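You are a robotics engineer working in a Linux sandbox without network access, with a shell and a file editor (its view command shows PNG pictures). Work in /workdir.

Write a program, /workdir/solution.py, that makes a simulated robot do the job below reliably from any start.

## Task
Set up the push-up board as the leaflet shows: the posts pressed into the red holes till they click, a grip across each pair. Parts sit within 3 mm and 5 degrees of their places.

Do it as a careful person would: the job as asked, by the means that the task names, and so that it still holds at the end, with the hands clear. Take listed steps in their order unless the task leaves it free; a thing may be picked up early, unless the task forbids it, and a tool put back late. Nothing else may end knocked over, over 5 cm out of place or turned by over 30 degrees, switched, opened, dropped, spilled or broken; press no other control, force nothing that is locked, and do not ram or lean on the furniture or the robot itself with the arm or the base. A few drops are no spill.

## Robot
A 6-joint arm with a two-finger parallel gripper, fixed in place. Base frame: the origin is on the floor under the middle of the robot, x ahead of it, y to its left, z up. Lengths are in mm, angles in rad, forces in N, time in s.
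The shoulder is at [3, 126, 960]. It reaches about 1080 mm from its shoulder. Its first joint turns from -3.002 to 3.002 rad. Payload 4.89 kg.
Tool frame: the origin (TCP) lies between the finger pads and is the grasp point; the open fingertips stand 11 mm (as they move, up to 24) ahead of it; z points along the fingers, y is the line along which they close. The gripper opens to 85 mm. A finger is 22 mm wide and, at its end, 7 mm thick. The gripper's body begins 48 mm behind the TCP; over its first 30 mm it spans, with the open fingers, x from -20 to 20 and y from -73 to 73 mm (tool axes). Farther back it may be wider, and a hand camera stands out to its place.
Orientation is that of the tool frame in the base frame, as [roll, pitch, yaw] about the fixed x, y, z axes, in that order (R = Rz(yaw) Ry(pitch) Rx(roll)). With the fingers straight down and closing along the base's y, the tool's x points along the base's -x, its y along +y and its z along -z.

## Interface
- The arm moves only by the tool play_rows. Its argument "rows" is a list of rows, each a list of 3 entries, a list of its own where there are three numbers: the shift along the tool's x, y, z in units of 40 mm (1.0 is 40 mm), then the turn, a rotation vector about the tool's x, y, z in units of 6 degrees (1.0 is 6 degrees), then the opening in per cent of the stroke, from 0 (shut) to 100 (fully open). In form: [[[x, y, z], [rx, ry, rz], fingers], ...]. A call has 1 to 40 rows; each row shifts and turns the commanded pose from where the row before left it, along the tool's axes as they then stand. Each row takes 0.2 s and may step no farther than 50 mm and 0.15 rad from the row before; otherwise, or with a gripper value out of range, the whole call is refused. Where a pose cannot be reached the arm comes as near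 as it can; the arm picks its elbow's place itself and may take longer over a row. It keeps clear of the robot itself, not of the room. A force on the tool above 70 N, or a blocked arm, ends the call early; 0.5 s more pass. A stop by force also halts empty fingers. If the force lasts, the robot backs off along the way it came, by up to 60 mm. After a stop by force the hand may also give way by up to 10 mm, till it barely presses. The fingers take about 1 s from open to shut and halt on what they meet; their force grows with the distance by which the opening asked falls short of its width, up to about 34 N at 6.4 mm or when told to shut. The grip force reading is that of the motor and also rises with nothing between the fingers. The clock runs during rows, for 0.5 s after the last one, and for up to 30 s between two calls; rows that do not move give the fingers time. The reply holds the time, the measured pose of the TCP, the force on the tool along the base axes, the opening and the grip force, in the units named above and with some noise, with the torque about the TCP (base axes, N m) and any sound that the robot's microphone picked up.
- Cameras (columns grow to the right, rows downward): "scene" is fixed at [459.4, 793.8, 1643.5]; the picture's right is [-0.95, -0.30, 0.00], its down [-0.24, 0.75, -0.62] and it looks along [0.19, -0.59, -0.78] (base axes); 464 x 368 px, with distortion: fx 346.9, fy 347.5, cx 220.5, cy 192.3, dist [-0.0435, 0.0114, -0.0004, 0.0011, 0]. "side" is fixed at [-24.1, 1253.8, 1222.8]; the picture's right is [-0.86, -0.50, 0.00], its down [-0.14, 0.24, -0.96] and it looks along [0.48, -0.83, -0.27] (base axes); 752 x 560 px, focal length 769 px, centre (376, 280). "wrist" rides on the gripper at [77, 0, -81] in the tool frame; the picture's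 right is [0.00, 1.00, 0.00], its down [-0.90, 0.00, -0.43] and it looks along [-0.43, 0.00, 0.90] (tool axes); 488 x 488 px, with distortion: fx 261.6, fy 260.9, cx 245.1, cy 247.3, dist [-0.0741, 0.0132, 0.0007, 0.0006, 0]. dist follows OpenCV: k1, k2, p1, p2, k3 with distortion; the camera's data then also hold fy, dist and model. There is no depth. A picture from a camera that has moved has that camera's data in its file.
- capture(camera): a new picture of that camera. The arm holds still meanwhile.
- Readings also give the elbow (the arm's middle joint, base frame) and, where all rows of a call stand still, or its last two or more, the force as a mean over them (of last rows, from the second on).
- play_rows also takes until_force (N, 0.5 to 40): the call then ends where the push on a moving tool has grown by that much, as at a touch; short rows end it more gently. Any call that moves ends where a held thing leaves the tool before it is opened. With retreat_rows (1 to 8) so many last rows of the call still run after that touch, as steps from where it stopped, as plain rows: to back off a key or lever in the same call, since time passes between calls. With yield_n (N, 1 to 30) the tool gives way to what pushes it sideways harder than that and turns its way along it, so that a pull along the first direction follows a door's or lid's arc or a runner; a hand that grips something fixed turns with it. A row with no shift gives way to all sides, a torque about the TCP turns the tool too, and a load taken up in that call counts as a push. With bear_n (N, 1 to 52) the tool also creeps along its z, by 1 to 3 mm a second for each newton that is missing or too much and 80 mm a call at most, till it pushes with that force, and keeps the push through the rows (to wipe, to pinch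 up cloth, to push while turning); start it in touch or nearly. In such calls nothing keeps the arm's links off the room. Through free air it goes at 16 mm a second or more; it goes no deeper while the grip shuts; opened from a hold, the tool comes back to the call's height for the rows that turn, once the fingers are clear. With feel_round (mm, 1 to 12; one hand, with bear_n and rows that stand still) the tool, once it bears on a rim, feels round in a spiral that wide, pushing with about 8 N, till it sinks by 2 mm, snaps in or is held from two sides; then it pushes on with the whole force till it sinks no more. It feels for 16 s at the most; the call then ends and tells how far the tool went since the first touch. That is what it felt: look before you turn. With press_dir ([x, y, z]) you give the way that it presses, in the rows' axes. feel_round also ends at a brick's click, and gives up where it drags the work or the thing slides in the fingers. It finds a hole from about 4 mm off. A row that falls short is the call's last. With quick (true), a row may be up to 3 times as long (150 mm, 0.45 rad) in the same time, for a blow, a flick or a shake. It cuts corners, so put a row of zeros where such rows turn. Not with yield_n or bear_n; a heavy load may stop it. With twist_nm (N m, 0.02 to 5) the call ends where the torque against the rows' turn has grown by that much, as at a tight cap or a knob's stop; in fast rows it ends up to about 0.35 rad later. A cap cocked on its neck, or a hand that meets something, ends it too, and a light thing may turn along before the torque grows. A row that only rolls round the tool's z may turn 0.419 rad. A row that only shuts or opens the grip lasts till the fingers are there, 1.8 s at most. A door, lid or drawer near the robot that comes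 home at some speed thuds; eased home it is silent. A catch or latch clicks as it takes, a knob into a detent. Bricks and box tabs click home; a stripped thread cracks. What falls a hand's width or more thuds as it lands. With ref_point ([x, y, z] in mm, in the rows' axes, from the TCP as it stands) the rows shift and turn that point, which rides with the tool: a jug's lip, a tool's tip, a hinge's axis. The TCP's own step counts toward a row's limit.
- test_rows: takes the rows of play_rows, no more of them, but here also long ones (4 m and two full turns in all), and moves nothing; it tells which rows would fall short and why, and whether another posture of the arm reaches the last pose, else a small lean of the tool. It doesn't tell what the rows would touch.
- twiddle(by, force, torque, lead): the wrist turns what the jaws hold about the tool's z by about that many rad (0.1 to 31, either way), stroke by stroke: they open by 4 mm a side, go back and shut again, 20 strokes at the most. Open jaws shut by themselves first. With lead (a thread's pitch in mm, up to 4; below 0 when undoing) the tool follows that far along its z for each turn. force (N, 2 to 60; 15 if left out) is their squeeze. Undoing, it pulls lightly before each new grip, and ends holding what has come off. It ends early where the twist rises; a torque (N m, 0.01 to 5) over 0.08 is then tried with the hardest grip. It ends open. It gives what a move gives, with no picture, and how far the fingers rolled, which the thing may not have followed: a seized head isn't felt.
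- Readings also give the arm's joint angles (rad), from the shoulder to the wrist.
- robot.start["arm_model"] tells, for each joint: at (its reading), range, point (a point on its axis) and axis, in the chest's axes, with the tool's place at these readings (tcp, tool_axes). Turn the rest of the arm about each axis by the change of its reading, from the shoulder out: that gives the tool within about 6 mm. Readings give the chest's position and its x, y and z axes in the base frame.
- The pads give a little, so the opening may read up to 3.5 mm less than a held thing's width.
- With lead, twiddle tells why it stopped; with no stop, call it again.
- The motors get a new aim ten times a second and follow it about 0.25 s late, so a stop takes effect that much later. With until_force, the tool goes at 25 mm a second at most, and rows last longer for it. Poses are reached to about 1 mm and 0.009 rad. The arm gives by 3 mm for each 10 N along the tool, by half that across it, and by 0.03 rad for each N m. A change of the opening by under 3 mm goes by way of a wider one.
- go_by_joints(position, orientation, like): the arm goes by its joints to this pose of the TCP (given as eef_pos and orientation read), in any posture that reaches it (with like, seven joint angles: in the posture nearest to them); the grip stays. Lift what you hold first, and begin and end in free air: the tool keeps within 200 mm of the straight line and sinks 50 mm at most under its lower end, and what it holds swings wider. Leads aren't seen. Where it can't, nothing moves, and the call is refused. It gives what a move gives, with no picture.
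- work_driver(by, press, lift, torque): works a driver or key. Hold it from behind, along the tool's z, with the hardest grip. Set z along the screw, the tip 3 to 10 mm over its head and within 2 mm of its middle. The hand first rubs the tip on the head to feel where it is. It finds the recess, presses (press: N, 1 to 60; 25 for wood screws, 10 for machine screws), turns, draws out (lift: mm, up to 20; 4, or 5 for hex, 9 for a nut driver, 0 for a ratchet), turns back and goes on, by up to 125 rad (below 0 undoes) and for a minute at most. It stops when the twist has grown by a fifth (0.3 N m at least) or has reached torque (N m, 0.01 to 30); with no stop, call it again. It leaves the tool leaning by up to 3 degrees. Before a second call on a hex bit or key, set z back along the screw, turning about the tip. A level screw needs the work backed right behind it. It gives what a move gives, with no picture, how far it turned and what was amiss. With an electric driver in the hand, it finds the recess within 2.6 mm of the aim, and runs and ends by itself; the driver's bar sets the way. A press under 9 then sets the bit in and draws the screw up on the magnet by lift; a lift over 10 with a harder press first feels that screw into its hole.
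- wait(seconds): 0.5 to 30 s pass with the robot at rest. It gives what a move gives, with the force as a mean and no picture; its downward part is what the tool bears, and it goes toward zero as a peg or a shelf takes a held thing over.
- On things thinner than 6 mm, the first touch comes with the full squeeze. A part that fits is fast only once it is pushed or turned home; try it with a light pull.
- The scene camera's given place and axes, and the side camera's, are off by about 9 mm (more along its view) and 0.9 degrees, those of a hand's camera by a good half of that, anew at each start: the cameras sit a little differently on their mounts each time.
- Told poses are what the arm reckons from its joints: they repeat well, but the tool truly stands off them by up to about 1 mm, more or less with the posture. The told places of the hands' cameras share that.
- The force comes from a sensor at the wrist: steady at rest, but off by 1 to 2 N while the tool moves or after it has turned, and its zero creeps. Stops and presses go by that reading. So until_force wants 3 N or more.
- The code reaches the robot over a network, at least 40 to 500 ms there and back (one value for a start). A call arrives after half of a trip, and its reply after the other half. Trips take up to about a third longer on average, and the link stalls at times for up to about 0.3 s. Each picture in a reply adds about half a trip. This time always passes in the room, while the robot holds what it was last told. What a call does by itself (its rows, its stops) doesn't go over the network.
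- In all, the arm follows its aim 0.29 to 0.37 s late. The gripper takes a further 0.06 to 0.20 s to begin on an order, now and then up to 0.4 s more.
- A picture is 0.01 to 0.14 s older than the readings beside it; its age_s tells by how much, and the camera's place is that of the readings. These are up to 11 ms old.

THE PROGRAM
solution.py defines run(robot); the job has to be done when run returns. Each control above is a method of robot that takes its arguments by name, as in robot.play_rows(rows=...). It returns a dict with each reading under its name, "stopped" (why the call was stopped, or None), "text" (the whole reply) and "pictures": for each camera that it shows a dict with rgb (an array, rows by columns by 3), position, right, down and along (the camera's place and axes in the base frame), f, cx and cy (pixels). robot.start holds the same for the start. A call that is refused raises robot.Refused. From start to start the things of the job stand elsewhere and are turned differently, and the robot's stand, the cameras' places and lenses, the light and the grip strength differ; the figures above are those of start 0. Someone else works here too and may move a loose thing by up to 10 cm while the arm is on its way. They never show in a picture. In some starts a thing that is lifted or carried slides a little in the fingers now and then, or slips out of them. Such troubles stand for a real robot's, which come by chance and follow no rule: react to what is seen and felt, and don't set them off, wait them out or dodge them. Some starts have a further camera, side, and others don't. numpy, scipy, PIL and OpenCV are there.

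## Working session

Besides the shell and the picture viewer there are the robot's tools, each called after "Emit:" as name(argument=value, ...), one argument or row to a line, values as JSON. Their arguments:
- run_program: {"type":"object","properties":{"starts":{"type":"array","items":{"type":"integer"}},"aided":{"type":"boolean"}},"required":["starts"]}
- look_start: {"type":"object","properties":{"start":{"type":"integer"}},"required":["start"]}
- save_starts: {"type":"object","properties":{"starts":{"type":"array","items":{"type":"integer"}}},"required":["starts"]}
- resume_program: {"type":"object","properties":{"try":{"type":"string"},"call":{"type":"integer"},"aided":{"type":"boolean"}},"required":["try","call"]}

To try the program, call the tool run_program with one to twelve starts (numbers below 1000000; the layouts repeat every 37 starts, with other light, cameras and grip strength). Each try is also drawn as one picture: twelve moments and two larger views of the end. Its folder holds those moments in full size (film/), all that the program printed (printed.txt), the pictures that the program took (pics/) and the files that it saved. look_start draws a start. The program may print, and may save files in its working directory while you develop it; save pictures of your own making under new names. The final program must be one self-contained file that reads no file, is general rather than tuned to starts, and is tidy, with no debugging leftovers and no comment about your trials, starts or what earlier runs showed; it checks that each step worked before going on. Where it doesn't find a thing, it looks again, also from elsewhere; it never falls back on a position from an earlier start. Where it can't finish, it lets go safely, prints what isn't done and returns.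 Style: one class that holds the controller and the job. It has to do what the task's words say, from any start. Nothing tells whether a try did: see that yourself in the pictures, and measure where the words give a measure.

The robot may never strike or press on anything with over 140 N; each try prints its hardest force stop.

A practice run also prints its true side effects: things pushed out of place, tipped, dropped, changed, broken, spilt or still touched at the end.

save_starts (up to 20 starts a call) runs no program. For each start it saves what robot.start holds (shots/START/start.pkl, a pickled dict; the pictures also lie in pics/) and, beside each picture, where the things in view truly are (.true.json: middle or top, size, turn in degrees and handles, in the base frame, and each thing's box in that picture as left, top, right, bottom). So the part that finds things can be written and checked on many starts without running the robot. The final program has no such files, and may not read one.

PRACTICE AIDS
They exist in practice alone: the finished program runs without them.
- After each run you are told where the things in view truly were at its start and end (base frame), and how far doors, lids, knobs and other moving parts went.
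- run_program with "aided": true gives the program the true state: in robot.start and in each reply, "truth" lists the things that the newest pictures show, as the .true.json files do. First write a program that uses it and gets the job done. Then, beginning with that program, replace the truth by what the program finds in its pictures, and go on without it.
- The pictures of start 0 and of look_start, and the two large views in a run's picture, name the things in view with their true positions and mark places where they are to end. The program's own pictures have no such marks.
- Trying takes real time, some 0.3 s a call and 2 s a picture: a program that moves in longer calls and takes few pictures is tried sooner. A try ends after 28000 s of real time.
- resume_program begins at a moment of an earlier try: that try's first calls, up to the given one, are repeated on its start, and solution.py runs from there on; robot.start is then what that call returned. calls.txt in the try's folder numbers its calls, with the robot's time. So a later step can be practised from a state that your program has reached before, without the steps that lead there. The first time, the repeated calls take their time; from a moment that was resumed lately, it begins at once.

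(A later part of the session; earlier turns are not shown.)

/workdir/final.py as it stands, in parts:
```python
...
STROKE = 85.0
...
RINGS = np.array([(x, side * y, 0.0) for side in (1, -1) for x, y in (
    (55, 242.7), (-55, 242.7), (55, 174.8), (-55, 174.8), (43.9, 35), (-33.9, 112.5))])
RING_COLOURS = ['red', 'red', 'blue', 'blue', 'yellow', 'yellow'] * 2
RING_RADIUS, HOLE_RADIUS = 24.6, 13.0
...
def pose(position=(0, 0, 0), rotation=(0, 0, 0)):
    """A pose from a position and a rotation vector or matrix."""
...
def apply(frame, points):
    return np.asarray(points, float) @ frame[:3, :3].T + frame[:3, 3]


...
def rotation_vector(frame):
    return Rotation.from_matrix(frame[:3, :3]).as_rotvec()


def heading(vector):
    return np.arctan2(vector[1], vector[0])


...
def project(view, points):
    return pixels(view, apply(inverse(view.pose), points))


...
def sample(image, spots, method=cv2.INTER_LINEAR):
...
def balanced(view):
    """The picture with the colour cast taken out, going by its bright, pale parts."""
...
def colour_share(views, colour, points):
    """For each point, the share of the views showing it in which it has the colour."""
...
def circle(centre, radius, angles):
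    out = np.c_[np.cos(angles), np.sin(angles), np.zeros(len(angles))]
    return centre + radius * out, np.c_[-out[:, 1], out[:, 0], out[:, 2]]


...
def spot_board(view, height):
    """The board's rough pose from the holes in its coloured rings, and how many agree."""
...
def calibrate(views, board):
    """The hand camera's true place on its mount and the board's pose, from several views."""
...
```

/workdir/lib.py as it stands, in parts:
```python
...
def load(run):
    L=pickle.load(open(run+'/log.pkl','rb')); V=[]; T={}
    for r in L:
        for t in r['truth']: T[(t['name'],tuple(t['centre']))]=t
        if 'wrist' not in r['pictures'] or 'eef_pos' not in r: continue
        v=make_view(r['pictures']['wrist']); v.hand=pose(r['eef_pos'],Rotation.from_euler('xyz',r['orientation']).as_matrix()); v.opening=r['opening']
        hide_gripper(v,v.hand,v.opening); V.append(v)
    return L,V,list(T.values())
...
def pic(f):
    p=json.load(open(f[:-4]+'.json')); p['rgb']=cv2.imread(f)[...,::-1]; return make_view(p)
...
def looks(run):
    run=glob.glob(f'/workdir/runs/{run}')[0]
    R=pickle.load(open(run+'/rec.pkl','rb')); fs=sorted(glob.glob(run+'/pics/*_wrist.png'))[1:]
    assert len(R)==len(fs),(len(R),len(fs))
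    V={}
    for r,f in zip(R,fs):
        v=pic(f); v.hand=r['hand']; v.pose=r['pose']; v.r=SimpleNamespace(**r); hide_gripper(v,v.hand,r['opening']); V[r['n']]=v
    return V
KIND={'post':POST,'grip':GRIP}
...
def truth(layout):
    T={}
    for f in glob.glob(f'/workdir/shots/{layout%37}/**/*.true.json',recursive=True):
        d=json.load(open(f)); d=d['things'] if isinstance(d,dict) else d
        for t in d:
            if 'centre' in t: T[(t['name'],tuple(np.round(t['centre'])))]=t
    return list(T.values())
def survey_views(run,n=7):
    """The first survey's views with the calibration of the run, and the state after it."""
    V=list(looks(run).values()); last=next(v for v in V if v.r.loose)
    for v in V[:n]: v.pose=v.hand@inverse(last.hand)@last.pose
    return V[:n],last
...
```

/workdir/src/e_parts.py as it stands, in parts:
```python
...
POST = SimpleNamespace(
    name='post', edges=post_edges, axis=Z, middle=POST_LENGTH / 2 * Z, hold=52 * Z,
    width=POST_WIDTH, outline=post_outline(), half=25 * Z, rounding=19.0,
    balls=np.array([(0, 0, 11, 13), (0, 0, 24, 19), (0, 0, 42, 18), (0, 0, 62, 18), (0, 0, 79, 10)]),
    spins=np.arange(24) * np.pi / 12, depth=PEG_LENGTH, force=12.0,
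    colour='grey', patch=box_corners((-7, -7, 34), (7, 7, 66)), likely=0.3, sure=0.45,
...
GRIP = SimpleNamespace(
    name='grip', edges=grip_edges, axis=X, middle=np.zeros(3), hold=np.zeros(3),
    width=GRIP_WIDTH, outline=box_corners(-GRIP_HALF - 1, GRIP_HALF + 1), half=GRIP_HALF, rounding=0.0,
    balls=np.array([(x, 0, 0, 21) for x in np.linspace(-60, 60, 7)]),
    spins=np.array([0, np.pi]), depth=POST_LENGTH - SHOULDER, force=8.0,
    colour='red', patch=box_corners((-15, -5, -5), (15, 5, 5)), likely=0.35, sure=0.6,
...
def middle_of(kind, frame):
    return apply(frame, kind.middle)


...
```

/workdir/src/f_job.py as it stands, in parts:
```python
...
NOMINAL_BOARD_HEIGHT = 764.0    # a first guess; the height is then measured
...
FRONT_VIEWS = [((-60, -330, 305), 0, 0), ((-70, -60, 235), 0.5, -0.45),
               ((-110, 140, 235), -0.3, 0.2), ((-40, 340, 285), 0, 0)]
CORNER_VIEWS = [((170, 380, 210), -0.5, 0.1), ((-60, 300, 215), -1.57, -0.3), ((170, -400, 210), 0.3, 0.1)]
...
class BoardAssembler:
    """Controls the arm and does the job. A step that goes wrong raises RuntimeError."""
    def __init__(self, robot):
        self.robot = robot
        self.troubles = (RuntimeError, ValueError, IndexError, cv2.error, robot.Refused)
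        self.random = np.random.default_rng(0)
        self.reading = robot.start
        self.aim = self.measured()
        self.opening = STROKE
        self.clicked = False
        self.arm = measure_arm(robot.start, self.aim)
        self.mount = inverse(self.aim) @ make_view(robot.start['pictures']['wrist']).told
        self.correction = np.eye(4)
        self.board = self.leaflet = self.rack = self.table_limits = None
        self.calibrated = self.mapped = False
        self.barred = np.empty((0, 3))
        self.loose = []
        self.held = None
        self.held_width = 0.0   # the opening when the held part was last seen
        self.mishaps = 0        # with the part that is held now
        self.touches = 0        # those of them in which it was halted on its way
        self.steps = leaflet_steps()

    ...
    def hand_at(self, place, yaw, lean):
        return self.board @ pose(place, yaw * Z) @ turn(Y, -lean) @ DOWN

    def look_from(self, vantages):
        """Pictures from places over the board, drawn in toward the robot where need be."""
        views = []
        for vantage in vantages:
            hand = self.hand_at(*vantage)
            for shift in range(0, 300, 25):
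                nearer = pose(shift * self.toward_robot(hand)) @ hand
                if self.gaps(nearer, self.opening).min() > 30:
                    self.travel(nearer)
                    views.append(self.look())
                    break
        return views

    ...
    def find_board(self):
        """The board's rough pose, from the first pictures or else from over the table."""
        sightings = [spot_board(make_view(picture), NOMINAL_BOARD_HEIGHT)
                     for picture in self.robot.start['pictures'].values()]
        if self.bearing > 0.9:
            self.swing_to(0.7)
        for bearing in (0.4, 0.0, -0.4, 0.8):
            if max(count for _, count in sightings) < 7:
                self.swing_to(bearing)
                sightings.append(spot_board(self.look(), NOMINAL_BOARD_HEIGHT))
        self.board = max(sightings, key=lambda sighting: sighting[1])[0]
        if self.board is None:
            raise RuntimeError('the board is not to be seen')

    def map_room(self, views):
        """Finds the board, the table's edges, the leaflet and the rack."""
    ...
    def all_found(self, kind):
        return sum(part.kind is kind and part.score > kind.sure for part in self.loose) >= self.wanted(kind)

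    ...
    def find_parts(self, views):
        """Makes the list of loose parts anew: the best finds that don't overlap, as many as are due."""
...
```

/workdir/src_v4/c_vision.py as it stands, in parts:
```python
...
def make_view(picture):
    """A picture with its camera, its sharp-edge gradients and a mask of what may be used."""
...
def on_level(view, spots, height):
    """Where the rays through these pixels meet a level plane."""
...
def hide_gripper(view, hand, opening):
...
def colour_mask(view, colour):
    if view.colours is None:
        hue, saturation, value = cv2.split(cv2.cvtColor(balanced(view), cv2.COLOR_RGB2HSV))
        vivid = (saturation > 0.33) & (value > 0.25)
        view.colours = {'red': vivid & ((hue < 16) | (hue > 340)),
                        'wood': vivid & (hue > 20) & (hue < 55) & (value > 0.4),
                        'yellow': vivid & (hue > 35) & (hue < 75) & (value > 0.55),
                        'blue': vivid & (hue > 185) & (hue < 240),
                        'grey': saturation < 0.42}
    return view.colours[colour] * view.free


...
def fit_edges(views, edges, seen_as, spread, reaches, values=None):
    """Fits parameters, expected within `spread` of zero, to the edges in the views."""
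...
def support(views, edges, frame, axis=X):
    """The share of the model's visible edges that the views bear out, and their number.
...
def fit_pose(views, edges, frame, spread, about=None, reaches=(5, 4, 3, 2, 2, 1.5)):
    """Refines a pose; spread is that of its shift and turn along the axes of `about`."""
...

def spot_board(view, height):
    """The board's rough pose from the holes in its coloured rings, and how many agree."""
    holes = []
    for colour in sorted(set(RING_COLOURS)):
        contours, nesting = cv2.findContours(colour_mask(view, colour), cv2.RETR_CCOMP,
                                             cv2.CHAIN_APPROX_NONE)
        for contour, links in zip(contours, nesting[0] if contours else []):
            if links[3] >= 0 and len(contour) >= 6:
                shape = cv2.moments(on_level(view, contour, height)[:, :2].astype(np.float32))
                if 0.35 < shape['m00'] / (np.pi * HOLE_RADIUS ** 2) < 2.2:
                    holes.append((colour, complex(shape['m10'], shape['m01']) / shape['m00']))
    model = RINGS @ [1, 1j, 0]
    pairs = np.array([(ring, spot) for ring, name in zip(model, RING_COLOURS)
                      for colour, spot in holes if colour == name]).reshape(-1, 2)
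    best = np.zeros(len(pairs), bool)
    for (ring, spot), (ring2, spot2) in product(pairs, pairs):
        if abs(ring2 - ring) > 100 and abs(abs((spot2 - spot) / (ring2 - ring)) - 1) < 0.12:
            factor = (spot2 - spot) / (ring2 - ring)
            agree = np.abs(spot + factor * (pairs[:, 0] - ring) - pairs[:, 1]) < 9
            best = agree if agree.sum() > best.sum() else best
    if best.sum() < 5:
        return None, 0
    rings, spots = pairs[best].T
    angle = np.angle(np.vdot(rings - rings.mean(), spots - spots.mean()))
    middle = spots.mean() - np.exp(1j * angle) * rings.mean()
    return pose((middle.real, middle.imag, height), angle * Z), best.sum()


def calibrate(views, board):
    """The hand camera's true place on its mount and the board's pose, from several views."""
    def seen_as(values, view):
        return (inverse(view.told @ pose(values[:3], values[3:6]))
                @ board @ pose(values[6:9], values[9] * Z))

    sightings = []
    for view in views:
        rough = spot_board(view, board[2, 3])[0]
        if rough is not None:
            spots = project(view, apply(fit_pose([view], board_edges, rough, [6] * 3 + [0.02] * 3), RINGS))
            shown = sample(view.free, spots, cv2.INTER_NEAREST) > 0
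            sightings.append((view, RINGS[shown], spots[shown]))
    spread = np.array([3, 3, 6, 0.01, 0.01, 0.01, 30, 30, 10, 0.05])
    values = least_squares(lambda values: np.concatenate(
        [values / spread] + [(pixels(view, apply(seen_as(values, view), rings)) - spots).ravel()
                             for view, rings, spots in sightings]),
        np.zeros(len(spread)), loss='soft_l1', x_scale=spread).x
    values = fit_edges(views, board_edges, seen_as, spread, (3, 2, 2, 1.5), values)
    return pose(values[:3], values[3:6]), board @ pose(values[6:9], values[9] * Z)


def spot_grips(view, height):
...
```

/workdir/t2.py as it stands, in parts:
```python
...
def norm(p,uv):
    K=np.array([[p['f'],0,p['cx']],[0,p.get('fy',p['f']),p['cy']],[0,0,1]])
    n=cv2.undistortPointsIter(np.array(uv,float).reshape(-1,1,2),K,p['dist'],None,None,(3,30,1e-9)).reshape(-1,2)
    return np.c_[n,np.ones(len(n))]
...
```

```bash
cd /workdir && cat > t39.py <<'E'
from lib import *
import os
runs=[os.path.basename(d) for p in ('017','018','021','022') for d in sorted(glob.glob(f'runs/{p}_*'))]
out={}
for run in runs:
    try: V,last=survey_views(run)
    except Exception as e: print(run,'skip'); continue
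    S={'post':[],'grip':[]}
    for k,f in last.r.loose:
        kind=KIND[k]; S[k].append(colour_share(V,kind.colour,apply(f,kind.patch)).filled(0).mean())
    H={'post':[],'grip':[],'red':[],'yellow':[],'blue':[],'wood':[]}
    for v in V:
        hsv=cv2.cvtColor(balanced(v),cv2.COLOR_RGB2HSV); hsv[...,0]=(hsv[...,0]+60)%360-60
        it=[(k,apply(f,KIND[k].patch)) for k,f in last.r.loose]+[(n,apply(last.r.board,circle(r,19,np.arange(12)*np.pi/6)[0])) for r,n in zip(RINGS,RING_COLOURS)]
        if last.r.rack is not None: it.append(('wood',apply(last.r.rack,[(x,y,9) for x in (-120,-65,0,65,120) for y in (-15,15)])))
        for k,p in it:
            sp=project(v,p)
            if sample(v.free,sp,cv2.INTER_NEAREST).all(): H[k].append(np.median(sample(hsv,sp,cv2.INTER_NEAREST),0))
    H={k:np.array(h) for k,h in H.items()}
    q=lambda k,c,p:np.percentile(H[k][:,c],p) if len(H[k]) else np.nan
    print(run[:3]+run[9:].rjust(4),f"share {min(S['post']):.2f} {min(S['grip']):.2f} postsat {q('post',1,50):.2f} {q('post',1,90):.2f} grip h{q('grip',0,50):4.0f} s{q('grip',1,50):.2f} red h{q('red',0,85):4.0f} s{q('red',1,15):.2f} yel h{q('yellow',0,15):3.0f}-{q('yellow',0,85):3.0f} s{q('yellow',1,15):.2f} blue s{q('blue',1,15):.2f} wood h{q('wood',0,50):3.0f} s{q('wood',1,50):.2f}",[int(spot_board(v,764)[1]) for v in V])
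E
python3 t39.py
```

```text
017 113 share 0.91 0.81 postsat 0.23 0.33 grip h   7 s0.76 red h  15 s0.58 yel h 61- 80 s0.28 blue s0.52 wood h 42 s0.42 [6, 0, 8, 7, 6, 0, 0]
017 114 share 1.00 1.00 postsat 0.15 0.18 grip h   5 s0.82 red h   8 s0.64 yel h 62- 70 s0.58 blue s0.66 wood h 40 s0.51 [7, 6, 12, 7, 0, 0, 0]
017 115 share 1.00 1.00 postsat 0.15 0.18 grip h   5 s0.82 red h   8 s0.67 yel h 62- 70 s0.62 blue s0.65 wood h 39 s0.46 [7, 7, 12, 7, 0, 0, 0]
017 118 share 1.00 1.00 postsat 0.16 0.17 grip h   5 s0.83 red h   8 s0.65 yel h 61- 71 s0.60 blue s0.68 wood h 41 s0.45 [7, 6, 11, 7, 5, 0, 0]
017 119 share 1.00 1.00 postsat 0.17 0.19 grip h   5 s0.80 red h  10 s0.65 yel h 61- 68 s0.46 blue s0.58 wood h 39 s0.42 [7, 6, 12, 6, 0, 6, 0]
017 120 share 0.96 1.00 postsat 0.21 0.24 grip h   8 s0.72 red h  14 s0.58 yel h 68- 73 s0.27 blue s0.52 wood h 44 s0.40 [7, 0, 9, 6, 5, 0, 0]
017 123 share 0.94 0.92 postsat 0.17 0.19 grip h   5 s0.82 red h   9 s0.69 yel h 60- 65 s0.60 blue s0.63 wood h 41 s0.47 [7, 6, 12, 7, 6, 0, 0]
017 124 share 1.00 1.00 postsat 0.15 0.17 grip h   5 s0.82 red h   7 s0.69 yel h 58- 64 s0.64 blue s0.71 wood h 38 s0.47 [7, 6, 12, 6, 0, 0, 0]
017 135 share 1.00 1.00 postsat 0.16 0.19 grip h   5 s0.78 red h   9 s0.63 yel h 66- 72 s0.37 blue s0.59 wood h 39 s0.48 [7, 6, 12, 6, 0, 0, 0]
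017 144 share 1.00 1.00 postsat 0.09 0.14 grip h   4 s0.81 red h   5 s0.71 yel h 53- 58 s0.68 blue s0.73 wood h 32 s0.46 [7, 6, 11, 6, 0, 0, 0]
017 146 share 1.00 0.92 postsat 0.15 0.16 grip h   5 s0.82 red h   7 s0.68 yel h 60- 67 s0.60 blue s0.70 wood h 41 s0.46 [7, 6, 12, 7, 0, 0, 0]
017 147 share 1.00 1.00 postsat 0.15 0.17 grip h   4 s0.82 red h   6 s0.72 yel h 58- 64 s0.67 blue s0.68 wood h 39 s0.50 [7, 6, 12, 7, 6, 0, 0]
018 114 share 1.00 1.00 postsat 0.15 0.18 grip h   5 s0.82 red h   8 s0.64 yel h 62- 70 s0.58 blue s0.66 wood h 40 s0.51 [7, 6, 12, 7, 0, 0, 0]
018 185 share 1.00 1.00 postsat 0.14 0.16 grip h   5 s0.83 red h   8 s0.67 yel h 66- 70 s0.63 blue s0.63 wood h 40 s0.45 [7, 6, 11, 7, 7, 0, 0]
018 190 share 1.00 1.00 postsat 0.16 0.20 grip h   6 s0.81 red h   9 s0.64 yel h 64- 68 s0.54 blue s0.63 wood h 39 s0.49 [7, 6, 12, 6, 0, 0, 0]
018 195 share 0.88 1.00 postsat 0.17 0.19 grip h   5 s0.83 red h   8 s0.67 yel h 61- 68 s0.59 blue s0.68 wood h 40 s0.52 [7, 6, 12, 7, 7, 0, 0]
018 196 share 1.00 1.00 postsat 0.13 0.20 grip h   4 s0.82 red h   7 s0.72 yel h 55- 59 s0.66 blue s0.70 wood h 36 s0.49 [7, 6, 12, 6, 0, 0, 0]
018 199 share 1.00 1.00 postsat 0.21 0.27 grip h   6 s0.81 red h  12 s0.61 yel h 62- 72 s0.44 blue s0.60 wood h 41 s0.50 [7, 6, 12, 6, 6, 0, 0]
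018 201 share 1.00 1.00 postsat 0.16 0.17 grip h   5 s0.82 red h   9 s0.65 yel h 68- 75 s0.59 blue s0.67 wood h 42 s0.47 [7, 6, 11, 7, 0, 0, 0]
018 202 share 1.00 1.00 postsat 0.21 0.28 grip h   7 s0.76 red h  14 s0.54 yel h 63- 75 s0.20 blue s0.50 wood h 43 s0.45 [0, 0, 8, 0, 6, 0, 0]
018_start204 skip
018 207 share 1.00 1.00 postsat 0.17 0.19 grip h   6 s0.83 red h  10 s0.64 yel h 65- 70 s0.49 blue s0.62 wood h 40 s0.48 [7, 6, 12, 7, 0, 0, 0]
018 217 share 1.00 1.00 postsat 0.20 0.23 grip h   6 s0.79 red h  13 s0.60 yel h 68- 72 s0.39 blue s0.57 wood h 42 s0.47 [7, 6, 12, 7, 0, 0, 0]
018 219 share 1.00 1.00 postsat 0.13 0.18 grip h   3 s0.82 red h   5 s0.75 yel h 51- 53 s0.75 blue s0.70 wood h 34 s0.49 [7, 6, 11, 6, 0, 6, 0]
021 204 share 1.00 1.00 postsat 0.15 0.15 grip h   6 s0.81 red h   8 s0.65 yel h 61- 69 s0.58 blue s0.64 wood h 40 s0.48 [5, 6, 12, 7, 6, 0, 0]
021 301 share 1.00 1.00 postsat 0.22 0.29 grip h   9 s0.72 red h  15 s0.55 yel h 64- 78 s0.09 blue s0.48 wood h 49 s0.39 [0, 5, 9, 6, 0, 5, 0]
021 311 share 1.00 1.00 postsat 0.18 0.23 grip h   6 s0.82 red h  11 s0.63 yel h 65- 68 s0.43 blue s0.59 wood h 41 s0.44 [7, 7, 11, 7, 0, 0, 0]
021 315 share 0.97 1.00 postsat 0.15 0.16 grip h   5 s0.81 red h   8 s0.69 yel h 55- 64 s0.56 blue s0.60 wood h 38 s0.50 [7, 6, 11, 7, 7, 0, 0]
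021 413 share 1.00 1.00 postsat 0.15 0.18 grip h   5 s0.81 red h   9 s0.64 yel h 66- 70 s0.53 blue s0.66 wood h 40 s0.47 [7, 6, 12, 7, 0, 0, 0]
021 425 share 1.00 1.00 postsat 0.17 0.21 grip h   7 s0.80 red h  10 s0.63 yel h 66- 71 s0.42 blue s0.62 wood h 39 s0.51 [5, 7, 12, 6, 7, 0, 0]
021 427 share 1.00 1.00 postsat 0.15 0.19 grip h   6 s0.79 red h  12 s0.63 yel h 66- 71 s0.40 blue s0.54 wood h 40 s0.48 [7, 7, 12, 7, 7, 0, 0]
021 428 share 1.00 0.97 postsat 0.15 0.18 grip h   4 s0.81 red h   7 s0.70 yel h 57- 67 s0.64 blue s0.71 wood h 38 s0.48 [7, 6, 12, 6, 0, 0, 0]
021 430 share 1.00 1.00 postsat 0.19 0.26 grip h   6 s0.79 red h  11 s0.62 yel h 62- 70 s0.39 blue s0.55 wood h 43 s0.40 [6, 8, 12, 6, 7, 0, 0]
021 432 share 1.00 1.00 postsat 0.20 0.32 grip h   9 s0.70 red h  15 s0.53 yel h 66- 76 s0.15 blue s0.45 wood h 45 s0.34 [0, 0, 8, 5, 6, 0, 0]
021 433 share 0.96 1.00 postsat 0.14 0.19 grip h   5 s0.81 red h   9 s0.63 yel h 69- 73 s0.54 blue s0.66 wood h 42 s0.46 [7, 6, 10, 7, 0, 0, 0]
021 434 share 1.00 1.00 postsat 0.15 0.18 grip h   4 s0.82 red h   6 s0.73 yel h 55- 58 s0.68 blue s0.70 wood h 34 s0.50 [7, 6, 11, 7, 0, 0, 0]
022 445 share 1.00 1.00 postsat 0.18 0.18 grip h   6 s0.78 red h  10 s0.61 yel h 65- 71 s0.37 blue s0.57 wood h 41 s0.43 [0, 6, 12, 7, 7, 0, 0]
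022_start446 skip
022 447 share 1.00 1.00 postsat 0.17 0.24 grip h   5 s0.81 red h  10 s0.62 yel h 65- 71 s0.52 blue s0.64 wood h 41 s0.49 [7, 6, 12, 7, 0, 0, 0]
022 452 share 1.00 1.00 postsat 0.18 0.20 grip h   6 s0.79 red h  10 s0.64 yel h 66- 73 s0.47 blue s0.62 wood h 45 s0.41 [7, 7, 11, 7, 0, 0, 0]
022 454 share 1.00 1.00 postsat 0.15 0.17 grip h   4 s0.82 red h   7 s0.70 yel h 55- 66 s0.67 blue s0.71 wood h 38 s0.50 [7, 6, 11, 6, 6, 0, 0]
022 455 share 1.00 1.00 postsat 0.19 0.29 grip h   7 s0.76 red h  14 s0.57 yel h 69- 79 s0.27 blue s0.51 wood h 44 s0.38 [6, 0, 9, 5, 0, 0, 0]
022 456 share 0.97 0.92 postsat 0.17 0.19 grip h   6 s0.81 red h  11 s0.61 yel h 68- 76 s0.47 blue s0.62 wood h 44 s0.42 [7, 6, 11, 7, 5, 5, 0]
022 458 share 1.00 1.00 postsat 0.18 0.21 grip h   6 s0.80 red h  12 s0.59 yel h 64- 75 s0.34 blue s0.58 wood h 41 s0.44 [7, 7, 11, 7, 7, 0, 0]
022 460 share 1.00 1.00 postsat 0.21 0.21 grip h   7 s0.77 red h  13 s0.61 yel h 64- 71 s0.31 blue s0.54 wood h 42 s0.48 [7, 6, 10, 5, 0, 0, 0]
022 461 share 1.00 1.00 postsat 0.17 0.21 grip h   6 s0.80 red h  10 s0.64 yel h 64- 69 s0.51 blue s0.61 wood h 39 s0.51 [7, 6, 12, 7, 8, 0, 0]
022 466 share 1.00 1.00 postsat 0.12 0.14 grip h   5 s0.83 red h   7 s0.69 yel h 57- 64 s0.63 blue s0.70 wood h 37 s0.47 [7, 6, 12, 7, 0, 0, 0]
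022 468 share 1.00 1.00 postsat 0.13 0.17 grip h   5 s0.81 red h   7 s0.68 yel h 57- 65 s0.62 blue s0.70 wood h 37 s0.45 [7, 6, 12, 6, 0, 0, 0]
```

```bash
cd /workdir && python3 - <<'E'
def sub(f,pairs):
    s=open(f).read()
    for a,b in pairs:
        assert s.count(a)==1,(a,s.count(a))
        s=s.replace(a,b)
    open(f,'w').write(s)
s=open('src/c_vision.py').read()
old=s[s.index("def spot_board(view, height):"):s.index("    model = RINGS @ [1, 1j, 0]")]
sub('src/c_vision.py',[
(old,'''def spot_holes(view, height):
    """Dark, round holes at this height, as (the colour round it, x + iy)."""
    rgb = balanced(view)
    value = rgb.max(2)
    bright = (value > cv2.GaussianBlur(value, (0, 0), 6) + 0.02) * view.free
    contours, nesting = cv2.findContours(bright, cv2.RETR_CCOMP, cv2.CHAIN_APPROX_NONE)
    holes = []
    for contour, links in zip(contours, nesting[0] if contours else []):
        if links[3] < 0 or len(contour) < 6:
            continue
        outline = on_level(view, contour, height)[:, :2].astype(np.float32)
        shape, width = cv2.moments(outline), cv2.minEnclosingCircle(outline)[1]
        if max(0.35 * HOLE_RADIUS ** 2, 0.5 * width ** 2) < shape['m00'] / np.pi < 2.2 * HOLE_RADIUS ** 2:
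            x, y = shape['m10'] / shape['m00'], shape['m01'] / shape['m00']
            ring = circle(np.array([x, y, height]), (HOLE_RADIUS + RING_RADIUS) / 2, np.arange(19) / 3)[0]
            red, green, blue = np.median(sample(rgb, project(view, ring)), axis=0)
            holes.append(('red' if green < 0.8 * red else 'blue' if blue > 1.05 * red else 'yellow', x + 1j * y))
    return holes


def spot_board(view, height):
    """The board's rough pose from its coloured rings, x away from the robot, and how many agree."""
    holes = spot_holes(view, height)
'''),
("""        if abs(ring2 - ring) > 100 and abs(abs((spot2 - spot) / (ring2 - ring)) - 1) < 0.12:
            factor = (spot2 - spot) / (ring2 - ring)
""","""        factor = (spot2 - spot) / (ring2 - ring) if abs(ring2 - ring) > 100 else 0j
        if factor.real > 0 and abs(abs(factor) - 1) < 0.12:
"""),
])
E
cat > t40.py <<'E'
from lib import *
import os,sys
runs=[os.path.basename(d) for p in ('017','018','021','022') for d in sorted(glob.glob(f'runs/{p}_*'))]
tot=[]
for run in runs:
    n=int(run[9:]); tb=[t for t in truth(n) if 'board' in t['name']]
    V=[pic(f) for f in sorted(glob.glob(f'runs/{run}/pics/000_*.png'))]; k=len(V); V+=list(looks(run).values())[:7]
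    t=time.time(); S=[spot_board(v,764) for v in V]; t=time.time()-t
    ref=tb[0]['centre'][:2] if tb else max(S[k:],key=lambda s:s[1])[0][:2,3]
    bad=[(i,int(c),(b[:2,3]-ref).round().tolist(),round(heading(b[:3,0]),2)) for i,(b,c) in enumerate(S) if c and (np.abs(b[:2,3]-ref).max()>35 or abs(heading(b[:3,0]))>0.1)]
    tot.append([int(c) for _,c in S[k:]]+[0]*7)
    if bad or min(c for _,c in S[k:k+4]+[(0,9)])<6 or S[0][1]<9: print(run,[int(c) for _,c in S[:k]],[int(c) for _,c in S[k:]],bad,f'{t:.1f}s')
print(np.mean([t[:7] for t in tot],0))
E
python3 t40.py
```

```text
017_start144 [12, 12, 6] [7, 5, 11, 6, 0, 0, 0] [] 0.3s
017_start146 [12, 12, 11] [7, 5, 12, 7, 0, 0, 0] [] 0.3s
017_start147 [12, 12, 9] [7, 5, 12, 7, 5, 0, 0] [] 0.3s
018_start199 [12, 12, 6] [7, 6, 12, 6, 6, 0, 0] [(0, 12, [35.0, -8.0], np.float64(0.0))] 0.3s
018_start207 [12, 10, 11] [7, 6, 12, 7, 0, 0, 0] [(1, 10, [1.0, 43.0], np.float64(0.0))] 0.3s
018_start217 [12, 9, 10] [7, 6, 12, 7, 0, 0, 0] [(1, 9, [-43.0, 73.0], np.float64(-0.02))] 0.3s
018_start219 [12, 12, 7] [7, 5, 11, 6, 0, 5, 0] [] 0.3s
021_start315 [12, 12, 10] [7, 5, 11, 7, 7, 0, 0] [] 0.3s
021_start428 [12, 12, 11] [7, 5, 12, 6, 0, 0, 0] [] 0.3s
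021_start432 [12, 10, 8] [7, 6, 11, 6, 6, 0, 0] [(1, 10, [2.0, 50.0], np.float64(0.01))] 0.3s
022_start445 [12, 11, 5] [7, 6, 11, 7, 7, 0, 0] [(1, 11, [35.0, 6.0], np.float64(0.02))] 0.3s
022_start454 [12, 12, 6] [7, 5, 11, 6, 6, 0, 0] [] 0.3s
022_start460 [7, 12, 11] [7, 6, 12, 7, 0, 0, 0] [] 0.3s
022_start466 [12, 12, 11] [7, 5, 11, 7, 0, 0, 0] [] 0.3s
[ 7.10416667  5.83333333 11.375       6.5         2.66666667  0.52083333  0.        ]
```

```bash
cd /workdir && python3 - <<'E'
def sub(f,pairs):
    s=open(f).read()
    for a,b in pairs:
        assert s.count(a)==1,(a,s.count(a))
        s=s.replace(a,b)
    open(f,'w').write(s)
sub('src/c_vision.py',[
("""                        'yellow': vivid & (hue > 35) & (hue < 75) & (value > 0.55),
                        'blue': vivid & (hue > 185) & (hue < 240),
""",""),
("""            holes.append(('red' if green < 0.8 * red else 'blue' if blue > 1.05 * red else 'yellow', x + 1j * y))
""","""            colour = 'red' if green < 0.8 * red else 'blue' if blue > 1.05 * red else 'yellow'
            holes.append((colour, complex(x, y)))
"""),
("""        if rough is not None:
            spots = project(view, apply(fit_pose(""","""        if rough is not None and np.abs(apply(rough, RINGS) - apply(board, RINGS)).max() < 45:
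            spots = project(view, apply(fit_pose("""),
("""    values = fit_edges(views, board_edges, seen_as, spread, (3, 2, 2, 1.5), values)
""","""    values = fit_edges(views, board_edges, seen_as, spread, (3, 2, 2, 1.5), values)
    if len(sightings) < 2 or np.abs(values / spread).max() > 6:
        raise RuntimeError('the views of the board do not agree')
"""),
])
sub('src/f_job.py',[
("""        sightings = [spot_board(make_view(picture), NOMINAL_BOARD_HEIGHT)
                     for picture in self.robot.start['pictures'].values()]
""","""        sightings = [spot_board(make_view(picture), NOMINAL_BOARD_HEIGHT)
                     for picture in self.robot.start['pictures'].values() if picture['along'][2] < -0.5]
"""),
("from the first pictures or else from over the table.","from the first pictures that look down, or else from over the table."),
("""        self.opening = STROKE
        views += self.look_from(FRONT_VIEWS)
        if not self.calibrated:
            self.map_room(views)
        views += self.look_from(CORNER_VIEWS)
        self.map_room(views)
        self.calibrated = True
""","""        self.opening = STROKE
        scatter, self.scatter = self.scatter, 40.0
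        views += self.look_from(FRONT_VIEWS, scatter)
        if not self.calibrated:
            self.map_room(views)
        views += self.look_from(CORNER_VIEWS, scatter)
        self.map_room(views)
        self.calibrated, self.scatter = True, 0.0
"""),
("""        self.calibrated = self.mapped = False
""","""        self.calibrated = self.mapped = False
        self.scatter = 0.0      # after a survey that broke off, how far the next strays from its places
"""),
("""    def look_from(self, vantages):""","""    def look_from(self, vantages, scatter=0.0):"""),
("""            hand = self.hand_at(*vantage)
            for shift""","""            hand = pose(scatter * self.random.uniform((-1, -1, 0), 1)) @ self.hand_at(*vantage)
            for shift"""),
])
E
cat > t41.py <<'E'
from lib import *
import os,sys
mode,part=sys.argv[1],int(sys.argv[2])
runs=[os.path.basename(d) for p in ('017','018','021','022') for d in sorted(glob.glob(f'runs/{p}_*'))]
if len(sys.argv)>3: runs=[r for r in runs if r[9:] in sys.argv[3].split(',')]
rng=np.random.default_rng(0)
def spoil(rgb):
    x=rgb.astype(np.float32)
    if mode=='warm': x=x*[1.2,1.08,0.9]
    if mode=='cool': x=x*[0.8,0.95,1.2]
    if mode=='dark': x=cv2.GaussianBlur(x,(0,0),0.6)*0.6+rng.normal(0,2.5,x.shape)
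    return np.clip(x,0,255).astype(np.uint8)
for run in runs[part::2]:
    n=int(run[9:]); L=list(looks(run).values())[:7]
    if len(L)<7: continue
    fs=sorted(glob.glob(f'runs/{run}/pics/*_wrist.png'))[1:]; V=[]
    for o,f in zip(L,fs):
        p=json.load(open(f[:-4]+'.json')); p['rgb']=spoil(cv2.imread(f)[...,::-1]); v=make_view(p); v.hand=o.hand; hide_gripper(v,v.hand,o.r.opening); V.append(v)
    J=BoardAssembler(SimpleNamespace(start=pickle.load(open('shots/0/start.pkl','rb')),Refused=KeyError)); J.board=L[0].r.board
    try:
        J.map_room(V[:4]); l4=J.leaflet; J.map_room(V); J.find_parts(V)
    except Exception as e: print(run,'EXC',e); continue
    T=truth(n); err=[]
    for t in T:
        k=t['name'][-4:]
        if k in KIND: 
            d=[(np.linalg.norm(middle_of(p.kind,p.frame)-t['centre']),p.score) for p in J.loose if p.kind.name==k]; err.append(min(d+[(999,0)]))
    lf=[t['centre'] for t in T if t['name']=='leaflet']; tb=[t['centre'] for t in T if 'board' in t['name']]
    le=[np.abs(apply(l,[96.5,0,0])[:2]-lf[0][:2]).max().round() for l in (l4,J.leaflet)] if lf else []
    print(run[:3],run[9:],'L%02d'%(n%37),'n',len(J.loose),'sure',int(J.all_found(POST)),int(J.all_found(GRIP)),'err %.1f'%max(e for e,_ in err),'min %.2f'%min(p.score for p in J.loose),'leaf',np.array(le),'b',(J.board[:3,3]-tb[0]).round() if tb else '', 'sup %.2f'%support(V,board_edges,J.board)[0],'rack',None if J.rack is None else (*J.rack[:2,3].round().astype(int).tolist(),round(np.degrees(heading(J.rack[:3,0])))),'lim',(np.array(J.table_limits)-J.board[[0,1,1],3]).round(),'corr',J.correction[:3,3].round(),flush=True)
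E
export OMP_NUM_THREADS=1; (python3 t41.py none 0 > o0.txt 2>&1 & python3 t41.py none 1 > o1.txt 2>&1; wait); cat o0.txt o1.txt | sort -k3,3 | tr -s ' '
```

```text
018 185 L00 n 6 sure 1 1 err 2.9 min 0.52 leaf [] b [ 1. 2. 12.] sup 0.89 rack (719, 540, 0) lim [-200. -654. 402.] corr [-1. 5. -3.]
022 445 L01 n 6 sure 0 1 err 3.3 min 0.39 leaf [1. 0.] b [-1. -0. 12.] sup 0.95 rack (617, 588, 0) lim [-200. -652. 402.] corr [-4. -0. -6.]
017 113 L02 n 6 sure 1 1 err 1.5 min 0.56 leaf [] b sup 0.93 rack (668, 487, 0) lim [-200. -652. 402.] corr [-5. 5. -6.]
017 114 L03 n 6 sure 1 1 err 2.7 min 0.48 leaf [2. 1.] b [-0. 0. 12.] sup 0.93 rack (520, 588, 0) lim [-200. -650. 402.] corr [ 2. 2. -6.]
018 114 L03 n 6 sure 1 1 err 2.7 min 0.48 leaf [2. 1.] b [-0. 0. 12.] sup 0.93 rack (520, 588, 0) lim [-200. -650. 402.] corr [ 2. 2. -6.]
022 447 L03 n 6 sure 1 1 err 0.9 min 0.58 leaf [3. 0.] b [ 0. -0. 13.] sup 0.97 rack (518, 588, 0) lim [-200. -652. 402.] corr [-1. -1. -0.]
017 115 L04 n 6 sure 1 1 err 1.9 min 0.59 leaf [5. 4.] b [ 1. -1. 13.] sup 0.96 rack (619, 437, 0) lim [-200. -652. 402.] corr [ 1. -1. -1.]
018 190 L05 n 6 sure 1 1 err 2.5 min 0.61 leaf [2. 1.] b [ 1. -1. 11.] sup 0.94 rack (569, 537, 0) lim [-200. -654. 402.] corr [ 1. -1. -4.]
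021 301 L05 n 6 sure 1 1 err 3.2 min 0.57 leaf [2. 3.] b [ 1. -2. 14.] sup 0.93 rack (569, 536, 0) lim [-200. -652. 402.] corr [-7. 3. -5.]
021 413 L06 n 6 sure 1 1 err 2.9 min 0.54 leaf [] b [ 1. 1. 13.] sup 0.96 rack (569, 539, 0) lim [-200. -652. 402.] corr [ -0. 1. -10.]
017 118 L07 n 6 sure 1 1 err 1.6 min 0.48 leaf [2. 0.] b [ 0. 1. 12.] sup 0.95 rack (670, 489, 0) lim [-200. -652. 402.] corr [ 3. 3. -5.]
017 119 L08 n 6 sure 0 1 err 2.6 min 0.44 leaf [6. 4.] b [ 2. 0. 13.] sup 0.93 rack (622, 488, 0) lim [-200. -652. 402.] corr [-1. 1. 10.]
022 452 L08 n 6 sure 1 1 err 2.1 min 0.52 leaf [6. 2.] b [ 1. 1. 11.] sup 0.96 rack (621, 489, 0) lim [-200. -652. 402.] corr [ 1. -1. 4.]
017 120 L09 n 6 sure 1 1 err 1.8 min 0.55 leaf [] b sup 0.97 rack (618, 538, 0) lim [-200. -652. 402.] corr [ 1. -1. 11.]
018 195 L10 n 6 sure 1 1 err 1.5 min 0.50 leaf [] b sup 0.94 rack (621, 588, 0) lim [-200. -652. 402.] corr [ 0. 4. -5.]
022 454 L10 n 6 sure 1 1 err 1.7 min 0.47 leaf [] b sup 0.97 rack (620, 587, 0) lim [-200. -652. 402.] corr [1. 3. 7.]
018 196 L11 n 6 sure 1 1 err 8.6 min 0.49 leaf [] b [ 1. 0. 13.] sup 0.95 rack (521, 438, 0) lim [-200. -652. 402.] corr [1. 1. 3.]
022 455 L11 n 6 sure 1 1 err 1.7 min 0.58 leaf [] b [-0. -0. 13.] sup 0.93 rack (518, 438, 0) lim [-200. -652. 402.] corr [3. 3. 5.]
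017 123 L12 n 6 sure 1 1 err 1.9 min 0.54 leaf [] b sup 0.92 rack (619, 539, 0) lim [-200. -654. 402.] corr [-4. 4. -4.]
022 456 L12 n 6 sure 1 1 err 2.2 min 0.59 leaf [] b sup 0.92 rack (619, 539, 0) lim [-200. -652. 402.] corr [-3. 8. 4.]
017 124 L13 n 6 sure 0 1 err 1.4 min 0.40 leaf [] b sup 0.95 rack (670, 437, 0) lim [-200. -650. 402.] corr [ 1. -7. 9.]
018 199 L14 n 6 sure 1 1 err 2.2 min 0.47 leaf [] b sup 0.94 rack (617, 588, 0) lim [-200. -652. 402.] corr [3. 6. 2.]
022 458 L14 n 6 sure 1 1 err 2.2 min 0.53 leaf [] b sup 0.93 rack (619, 589, 0) lim [-200. -652. 402.] corr [-5. 8. -8.]
021 311 L15 n 6 sure 0 1 err 2.4 min 0.43 leaf [5. 2.] b [ 1. 2. 12.] sup 0.93 rack (569, 490, 0) lim [-200. -654. 402.] corr [-1. 3. 2.]
018 201 L16 n 6 sure 1 1 err 3.0 min 0.45 leaf [3. 1.] b [ 1. 0. 12.] sup 0.86 rack (569, 538, 0) lim [-200. -652. 402.] corr [ 8. -3. 6.]
022 460 L16 n 6 sure 1 1 err 1.9 min 0.45 leaf [2. 1.] b [ 1. 1. 12.] sup 0.95 rack (571, 539, 0) lim [-200. -652. 402.] corr [-1. 2. 3.]
018 202 L17 n 6 sure 1 1 err 2.3 min 0.51 leaf [] b sup 0.92 rack (720, 589, 0) lim [-200. -654. 402.] corr [-5. 4. -4.]
022 461 L17 n 6 sure 1 1 err 2.6 min 0.50 leaf [] b sup 0.96 rack (719, 587, 0) lim [-200. -652. 402.] corr [-2. -1. -8.]
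021 425 L18 n 6 sure 1 1 err 1.8 min 0.56 leaf [] b sup 0.95 rack (720, 487, 0) lim [-200. -654. 402.] corr [ 1. -2. 2.]
021 204 L19 n 6 sure 1 1 err 1.8 min 0.47 leaf [4. 2.] b [ 1. -0. 13.] sup 0.96 rack (569, 638, 0) lim [-200. -652. 402.] corr [1. 0. 6.]
021 315 L19 n 6 sure 1 1 err 2.2 min 0.55 leaf [3. 1.] b [-1. 1. 12.] sup 0.96 rack (567, 639, 0) lim [-200. -652. 402.] corr [-0. -7. -6.]
021 427 L20 n 6 sure 1 1 err 2.5 min 0.62 leaf [] b sup 0.95 rack (669, 537, 0) lim [-200. -652. 402.] corr [ 2. -1. 0.]
021 428 L21 n 6 sure 1 1 err 3.3 min 0.49 leaf [] b [-2. -0. 14.] sup 0.91 rack (518, 588, 0) lim [-200. -652. 402.] corr [ 1. -2. 7.]
018 207 L22 n 6 sure 1 1 err 2.4 min 0.48 leaf [2. 4.] b [-0. -1. 12.] sup 0.95 rack (518, 587, 0) lim [-200. -652. 402.] corr [-3. 5. -3.]
022 466 L22 n 6 sure 1 1 err 2.5 min 0.47 leaf [3. 3.] b [ 2. 1. 13.] sup 0.93 rack (522, 589, 0) lim [-200. -652. 402.] corr [ 1. -0. 0.]
021 430 L23 n 6 sure 1 1 err 1.5 min 0.54 leaf [] b sup 0.95 rack (621, 639, 0) lim [-200. -652. 402.] corr [2. 0. 6.]
017 135 L24 n 6 sure 1 1 err 1.5 min 0.63 leaf [] b sup 0.97 rack (570, 489, 0) lim [-200. -652. 402.] corr [-2. -5. 1.]
022 468 L24 n 6 sure 1 1 err 1.8 min 0.58 leaf [] b sup 0.92 rack (569, 489, 0) lim [-200. -652. 402.] corr [-1. -1. 4.]
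021 432 L25 n 6 sure 1 1 err 2.7 min 0.54 leaf [] b sup 0.95 rack (668, 539, 0) lim [-200. -652. 402.] corr [ 4. 3. 10.]
021 433 L26 n 6 sure 1 1 err 1.9 min 0.59 leaf [4. 2.] b [ 0. 1. 12.] sup 0.95 rack (518, 489, 0) lim [-200. -652. 402.] corr [ 4. -7. -6.]
021 434 L27 n 6 sure 1 1 err 2.0 min 0.47 leaf [4. 0.] b [ 1. 1. 12.] sup 0.94 rack (569, 489, 0) lim [-200. -650. 402.] corr [ 1. -6. -8.]
018 217 L32 n 6 sure 1 1 err 2.5 min 0.50 leaf [] b [ 0. 1. 12.] sup 0.94 rack (618, 439, 0) lim [-200. -652. 402.] corr [ 5. -6. -5.]
017 144 L33 n 6 sure 0 1 err 2.2 min 0.41 leaf [2. 4.] b [-0. -1. 11.] sup 0.91 rack (570, 537, 0) lim [-200. -650. 402.] corr [ 6. -1. 5.]
018 219 L34 n 6 sure 1 1 err 8.7 min 0.45 leaf [] b [ 0. 6. 18.] sup 0.83 rack (570, 544, 0) lim [-200. -652. 402.] corr [-0. -2. 7.]
017 146 L35 n 6 sure 1 1 err 2.6 min 0.63 leaf [] b sup 0.90 rack (569, 538, 0) lim [-200. -652. 402.] corr [ 3. 5. -11.]
017 147 L36 n 6 sure 1 1 err 2.0 min 0.47 leaf [3. 1.] b [ 0. -1. 12.] sup 0.94 rack (670, 487, 0) lim [-200. -652. 402.] corr [-1. 6. -5.]
```

```bash
cd /workdir && grep -h -A1 '^map_room' runs/018_start219/dev.txt runs/018_start196/dev.txt | grep -v route | cut -c1-330; export OMP_NUM_THREADS=1; cat > t42.py <<'E'
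from lib import *
for run in ('018_start219','018_start196'):
    V=list(looks(run).values())[:7]; b0=V[0].r.board
    for v in V: v.pose=v.told
    for vs in (V[:4],V):
        S=[spot_board(v,b0[2,3]) for v in vs]; print([(int(c),None if b is None else b[:2,3].round().tolist()) for b,c in S])
        b=max(S,key=lambda s:s[1])[0]
        for v in vs:
            r=spot_board(v,b[2,3])[0]
            if r is not None: f=fit_pose([v],board_edges,r,[6]*3+[0.02]*3); print('   ',f[:3,3].round(1),np.round(support([v],board_edges,f),2))
        c,b=calibrate(vs,b); print(c[:3,3].round(1),np.degrees(rotation_vector(c)).round(2),b[:3,3].round(1)); b0=b
        for v in vs: v.pose=v.told@c
        print([round(support([v],board_edges,b)[0],2) for v in vs])
E
python3 t42.py
```

```text
map_room [1.9s] board [580.4 204.2 767. ] rv[0.  0.  0.1] leaflet [809. 232. 743.] lim [ 380. -450.  606.] corr [-2.3 -2.3  9.8]
--
map_room [3.2s] board [580.9 201.3 763.9] rv[0.  0.  0.1] leaflet [809. 230. 740.] lim [ 381. -445.  603.] corr [-4.6 -4.  13. ]
find_parts [11.9s] grip [ 494.3 -179.   755.2] ax[0.45 0.89 0.  ] s0.79 | grip [ 788.8 -141.   757.4] ax[0.96 0.3  0.  ] s0.77 | post [723.6 569.6 782.7] ax[-0.01 -0.    1.  ] s0.65 | post [784.6 498.6 782.9] ax[-0.01  0.    1.  ] s0.65 | post [535.2 538.9 788.5] ax[-0.  0.  1.] s0.62 | post [422.7 380.  783.1] ax[0. 0. 1.] s0.5
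--
map_room [2.2s] board [531.9  99.9 764.6] rv[ 0.  0. -0.] leaflet [794.  76. 741.] lim [ 332. -554.  502.] corr [0.3 1.9 3.7]
--
map_room [2.9s] board [531.1 100.1 764.7] rv[ 0.  0. -0.] leaflet [791.  73. 741.] lim [ 331. -552.  502.] corr [1.  1.1 3.3]
find_parts [16.9s] grip [ 747.3 -267.1  756.8] ax[ 0.2  -0.98 -0.  ] s0.80 | grip [ 437.2 -275.2  765.7] ax[0.19 0.97 0.13] s0.79 | post [798.1 368.5 756.7] ax[ 0.92 -0.38 -0.06] s0.65 | post [393.7 219.9 783.8] ax[0. 0. 1.] s0.63 | post [713.5 431.3 757.1] ax[ 0.97  0.24 -0.06] s0.62 | post [362.9 429.9 785.3] ax[ 0.01 -0.    1
[(7, [588.0, 218.0]), (5, [586.0, 207.0]), (11, [586.0, 206.0]), (6, [580.0, 205.0])]
    [581.3 209.9 781.6] [  0.95 210.  ]
    [581.5 209.  777.3] [  0.95 208.  ]
    [578.3 210.4 775.2] [  0.95 341.  ]
    [577.  209.9 772.7] [  0.94 202.  ]
[-2.3 -2.3  9.8] [ 0.12 -0.49 -0.67] [580.4 204.2 767. ]
[np.float64(0.94), np.float64(0.94), np.float64(0.95), np.float64(0.93)]
[(7, [580.0, 204.0]), (5, [580.0, 204.0]), (11, [580.0, 204.0]), (6, [581.0, 204.0]), (0, None), (5, [588.0, 192.0]), (0, None)]
    [580.2 203.7 767.7] [  0.95 210.  ]
    [580.3 204.3 767.2] [  0.95 208.  ]
    [580.3 204.3 767. ] [  0.96 340.  ]
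    [580.7 204.1 767.2] [  0.94 202.  ]
    [585.7 198.7 777.9] [  0.94 185.  ]
[-4.6 -4.  13. ] [ 0.01 -0.54 -0.63] [580.9 201.3 763.9]
[np.float64(0.92), np.float64(0.94), np.float64(0.94), np.float64(0.94), np.float64(0.82), np.float64(0.93), np.float64(0.82)]
[(7, [528.0, 98.0]), (6, [533.0, 99.0]), (12, [533.0, 95.0]), (6, [535.0, 95.0])]
    [527.3  96.5 766.1] [  0.95 210.  ]
    [532.   99.5 768.7] [  0.95 212.  ]
    [529.7  98.8 769.4] [  0.95 350.  ]
    [533.5  97.6 770.3] [  0.94 202.  ]
[0.3 1.9 3.7] [0.31 0.24 0.65] [531.9  99.9 764.6]
[np.float64(0.93), np.float64(0.94), np.float64(0.94), np.float64(0.94)]
[(7, [532.0, 99.0]), (6, [532.0, 100.0]), (12, [532.0, 100.0]), (6, [532.0, 100.0]), (0, None), (0, None), (0, None)]
    [531.3  99.  765.7] [  0.95 210.  ]
    [532.   99.9 764.5] [  0.95 212.  ]
    [531.6 100.  765.3] [  0.95 350.  ]
    [532.  100.1 764.3] [  0.94 202.  ]
[1.  1.1 3.3] [0.3  0.18 0.62] [531.1 100.1 764.7]
[np.float64(0.92), np.float64(0.93), np.float64(0.92), np.float64(0.94), np.float64(0.83), np.float64(0.9), np.float64(0.81)]
```

```bash
cd /workdir && cat > t43.py <<'E'
from lib import *
import os,sys
mode=sys.argv[1]
runs=[os.path.basename(d) for p in ('017','018','021','022') for d in sorted(glob.glob(f'runs/{p}_*'))]
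E=[]
for run in runs:
    V=list(looks(run).values())[:7]
    if len(V)<7: continue
    b=V[0].r.board
    for v in V: v.pose=v.told
    for vs in (V[:4],V):
        b=max([spot_board(v,b[2,3]) for v in vs],key=lambda s:s[1])[0]
        c,b=calibrate(vs,b)
        for v in (V if mode=='real' else vs): v.pose=v.told@c
    tr=np.array([np.round((b[0,3]-30)/50)*50+30,np.round(b[1,3]/50)*50,764]); e=b[:3,3]-tr; E.append(e)
    s=[support([v],board_edges,b) for v in V]
    if np.abs(e).max()>2 or min(a for a,n in s if n>40)<0.75: print(run,e.round(1),c[:3,3].round(1),[(round(float(a),2),int(n)) for a,n in s])
print(np.mean(E,0).round(2),np.std(E,0).round(2))
E
export OMP_NUM_THREADS=1; (python3 t43.py real > o0.txt 2>&1 & python3 t43.py hard > o1.txt 2>&1; wait); cat o0.txt o1.txt
```

```text
017_start144 [-0.5 -0.8 -0.8] [ 6.5 -1.3  5.3] [(0.93, 210), (0.86, 217), (0.95, 347), (0.92, 198), (0.86, 75), (0.68, 179), (0.84, 53)]
018_start185 [0.9 2.5 0.4] [-0.8  4.6 -3.2] [(0.83, 210), (0.88, 202), (0.88, 339), (0.87, 210), (0.87, 217), (0.87, 123), (0.79, 54)]
018_start201 [ 0.8  0.7 -0. ] [ 8.9 -2.7  5.4] [(0.88, 210), (0.85, 191), (0.91, 342), (0.88, 207), (0.8, 74), (0.69, 177), (0.81, 52)]
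021_start301 [ 1.  -2.2  1.7] [-6.8  2.8 -5.2] [(0.91, 210), (0.89, 239), (0.93, 354), (0.93, 198), (0.89, 104), (0.91, 140), (0.85, 56)]
021_start428 [-1.8 -0.3  1.8] [ 0.9 -2.2  6.6] [(0.94, 210), (0.94, 210), (0.94, 360), (0.93, 202), (0.73, 79), (0.57, 179), (0.81, 54)]
022_start456 [1.3 0.9 0.2] [-3.   7.5  4. ] [(0.91, 210), (0.88, 223), (0.91, 360), (0.93, 206), (0.9, 174), (0.92, 147), (0.67, 47)]
[0.44 0.2  0.25] [0.81 0.92 0.6 ]
017_start144 [-0.5 -0.8 -0.8] [ 6.5 -1.3  5.3] [(0.93, 210), (0.86, 217), (0.95, 347), (0.92, 198), (0.86, 75), (0.68, 179), (0.84, 53)]
018_start185 [0.9 2.5 0.4] [-0.8  4.6 -3.2] [(0.83, 210), (0.88, 202), (0.88, 339), (0.87, 210), (0.87, 217), (0.87, 123), (0.79, 54)]
018_start201 [ 0.8  0.7 -0. ] [ 8.9 -2.7  5.4] [(0.88, 210), (0.85, 191), (0.91, 342), (0.88, 207), (0.8, 74), (0.69, 177), (0.81, 52)]
021_start301 [ 1.  -2.2  1.7] [-6.8  2.8 -5.2] [(0.91, 210), (0.89, 239), (0.93, 354), (0.93, 198), (0.89, 104), (0.91, 140), (0.85, 56)]
021_start428 [-1.8 -0.3  1.8] [ 0.9 -2.2  6.6] [(0.94, 210), (0.94, 210), (0.94, 360), (0.93, 202), (0.73, 79), (0.57, 179), (0.81, 54)]
022_start456 [1.3 0.9 0.2] [-3.   7.5  4. ] [(0.91, 210), (0.88, 223), (0.91, 360), (0.93, 206), (0.9, 174), (0.92, 147), (0.67, 47)]
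[0.44 0.2  0.25] [0.81 0.92 0.6 ]
```

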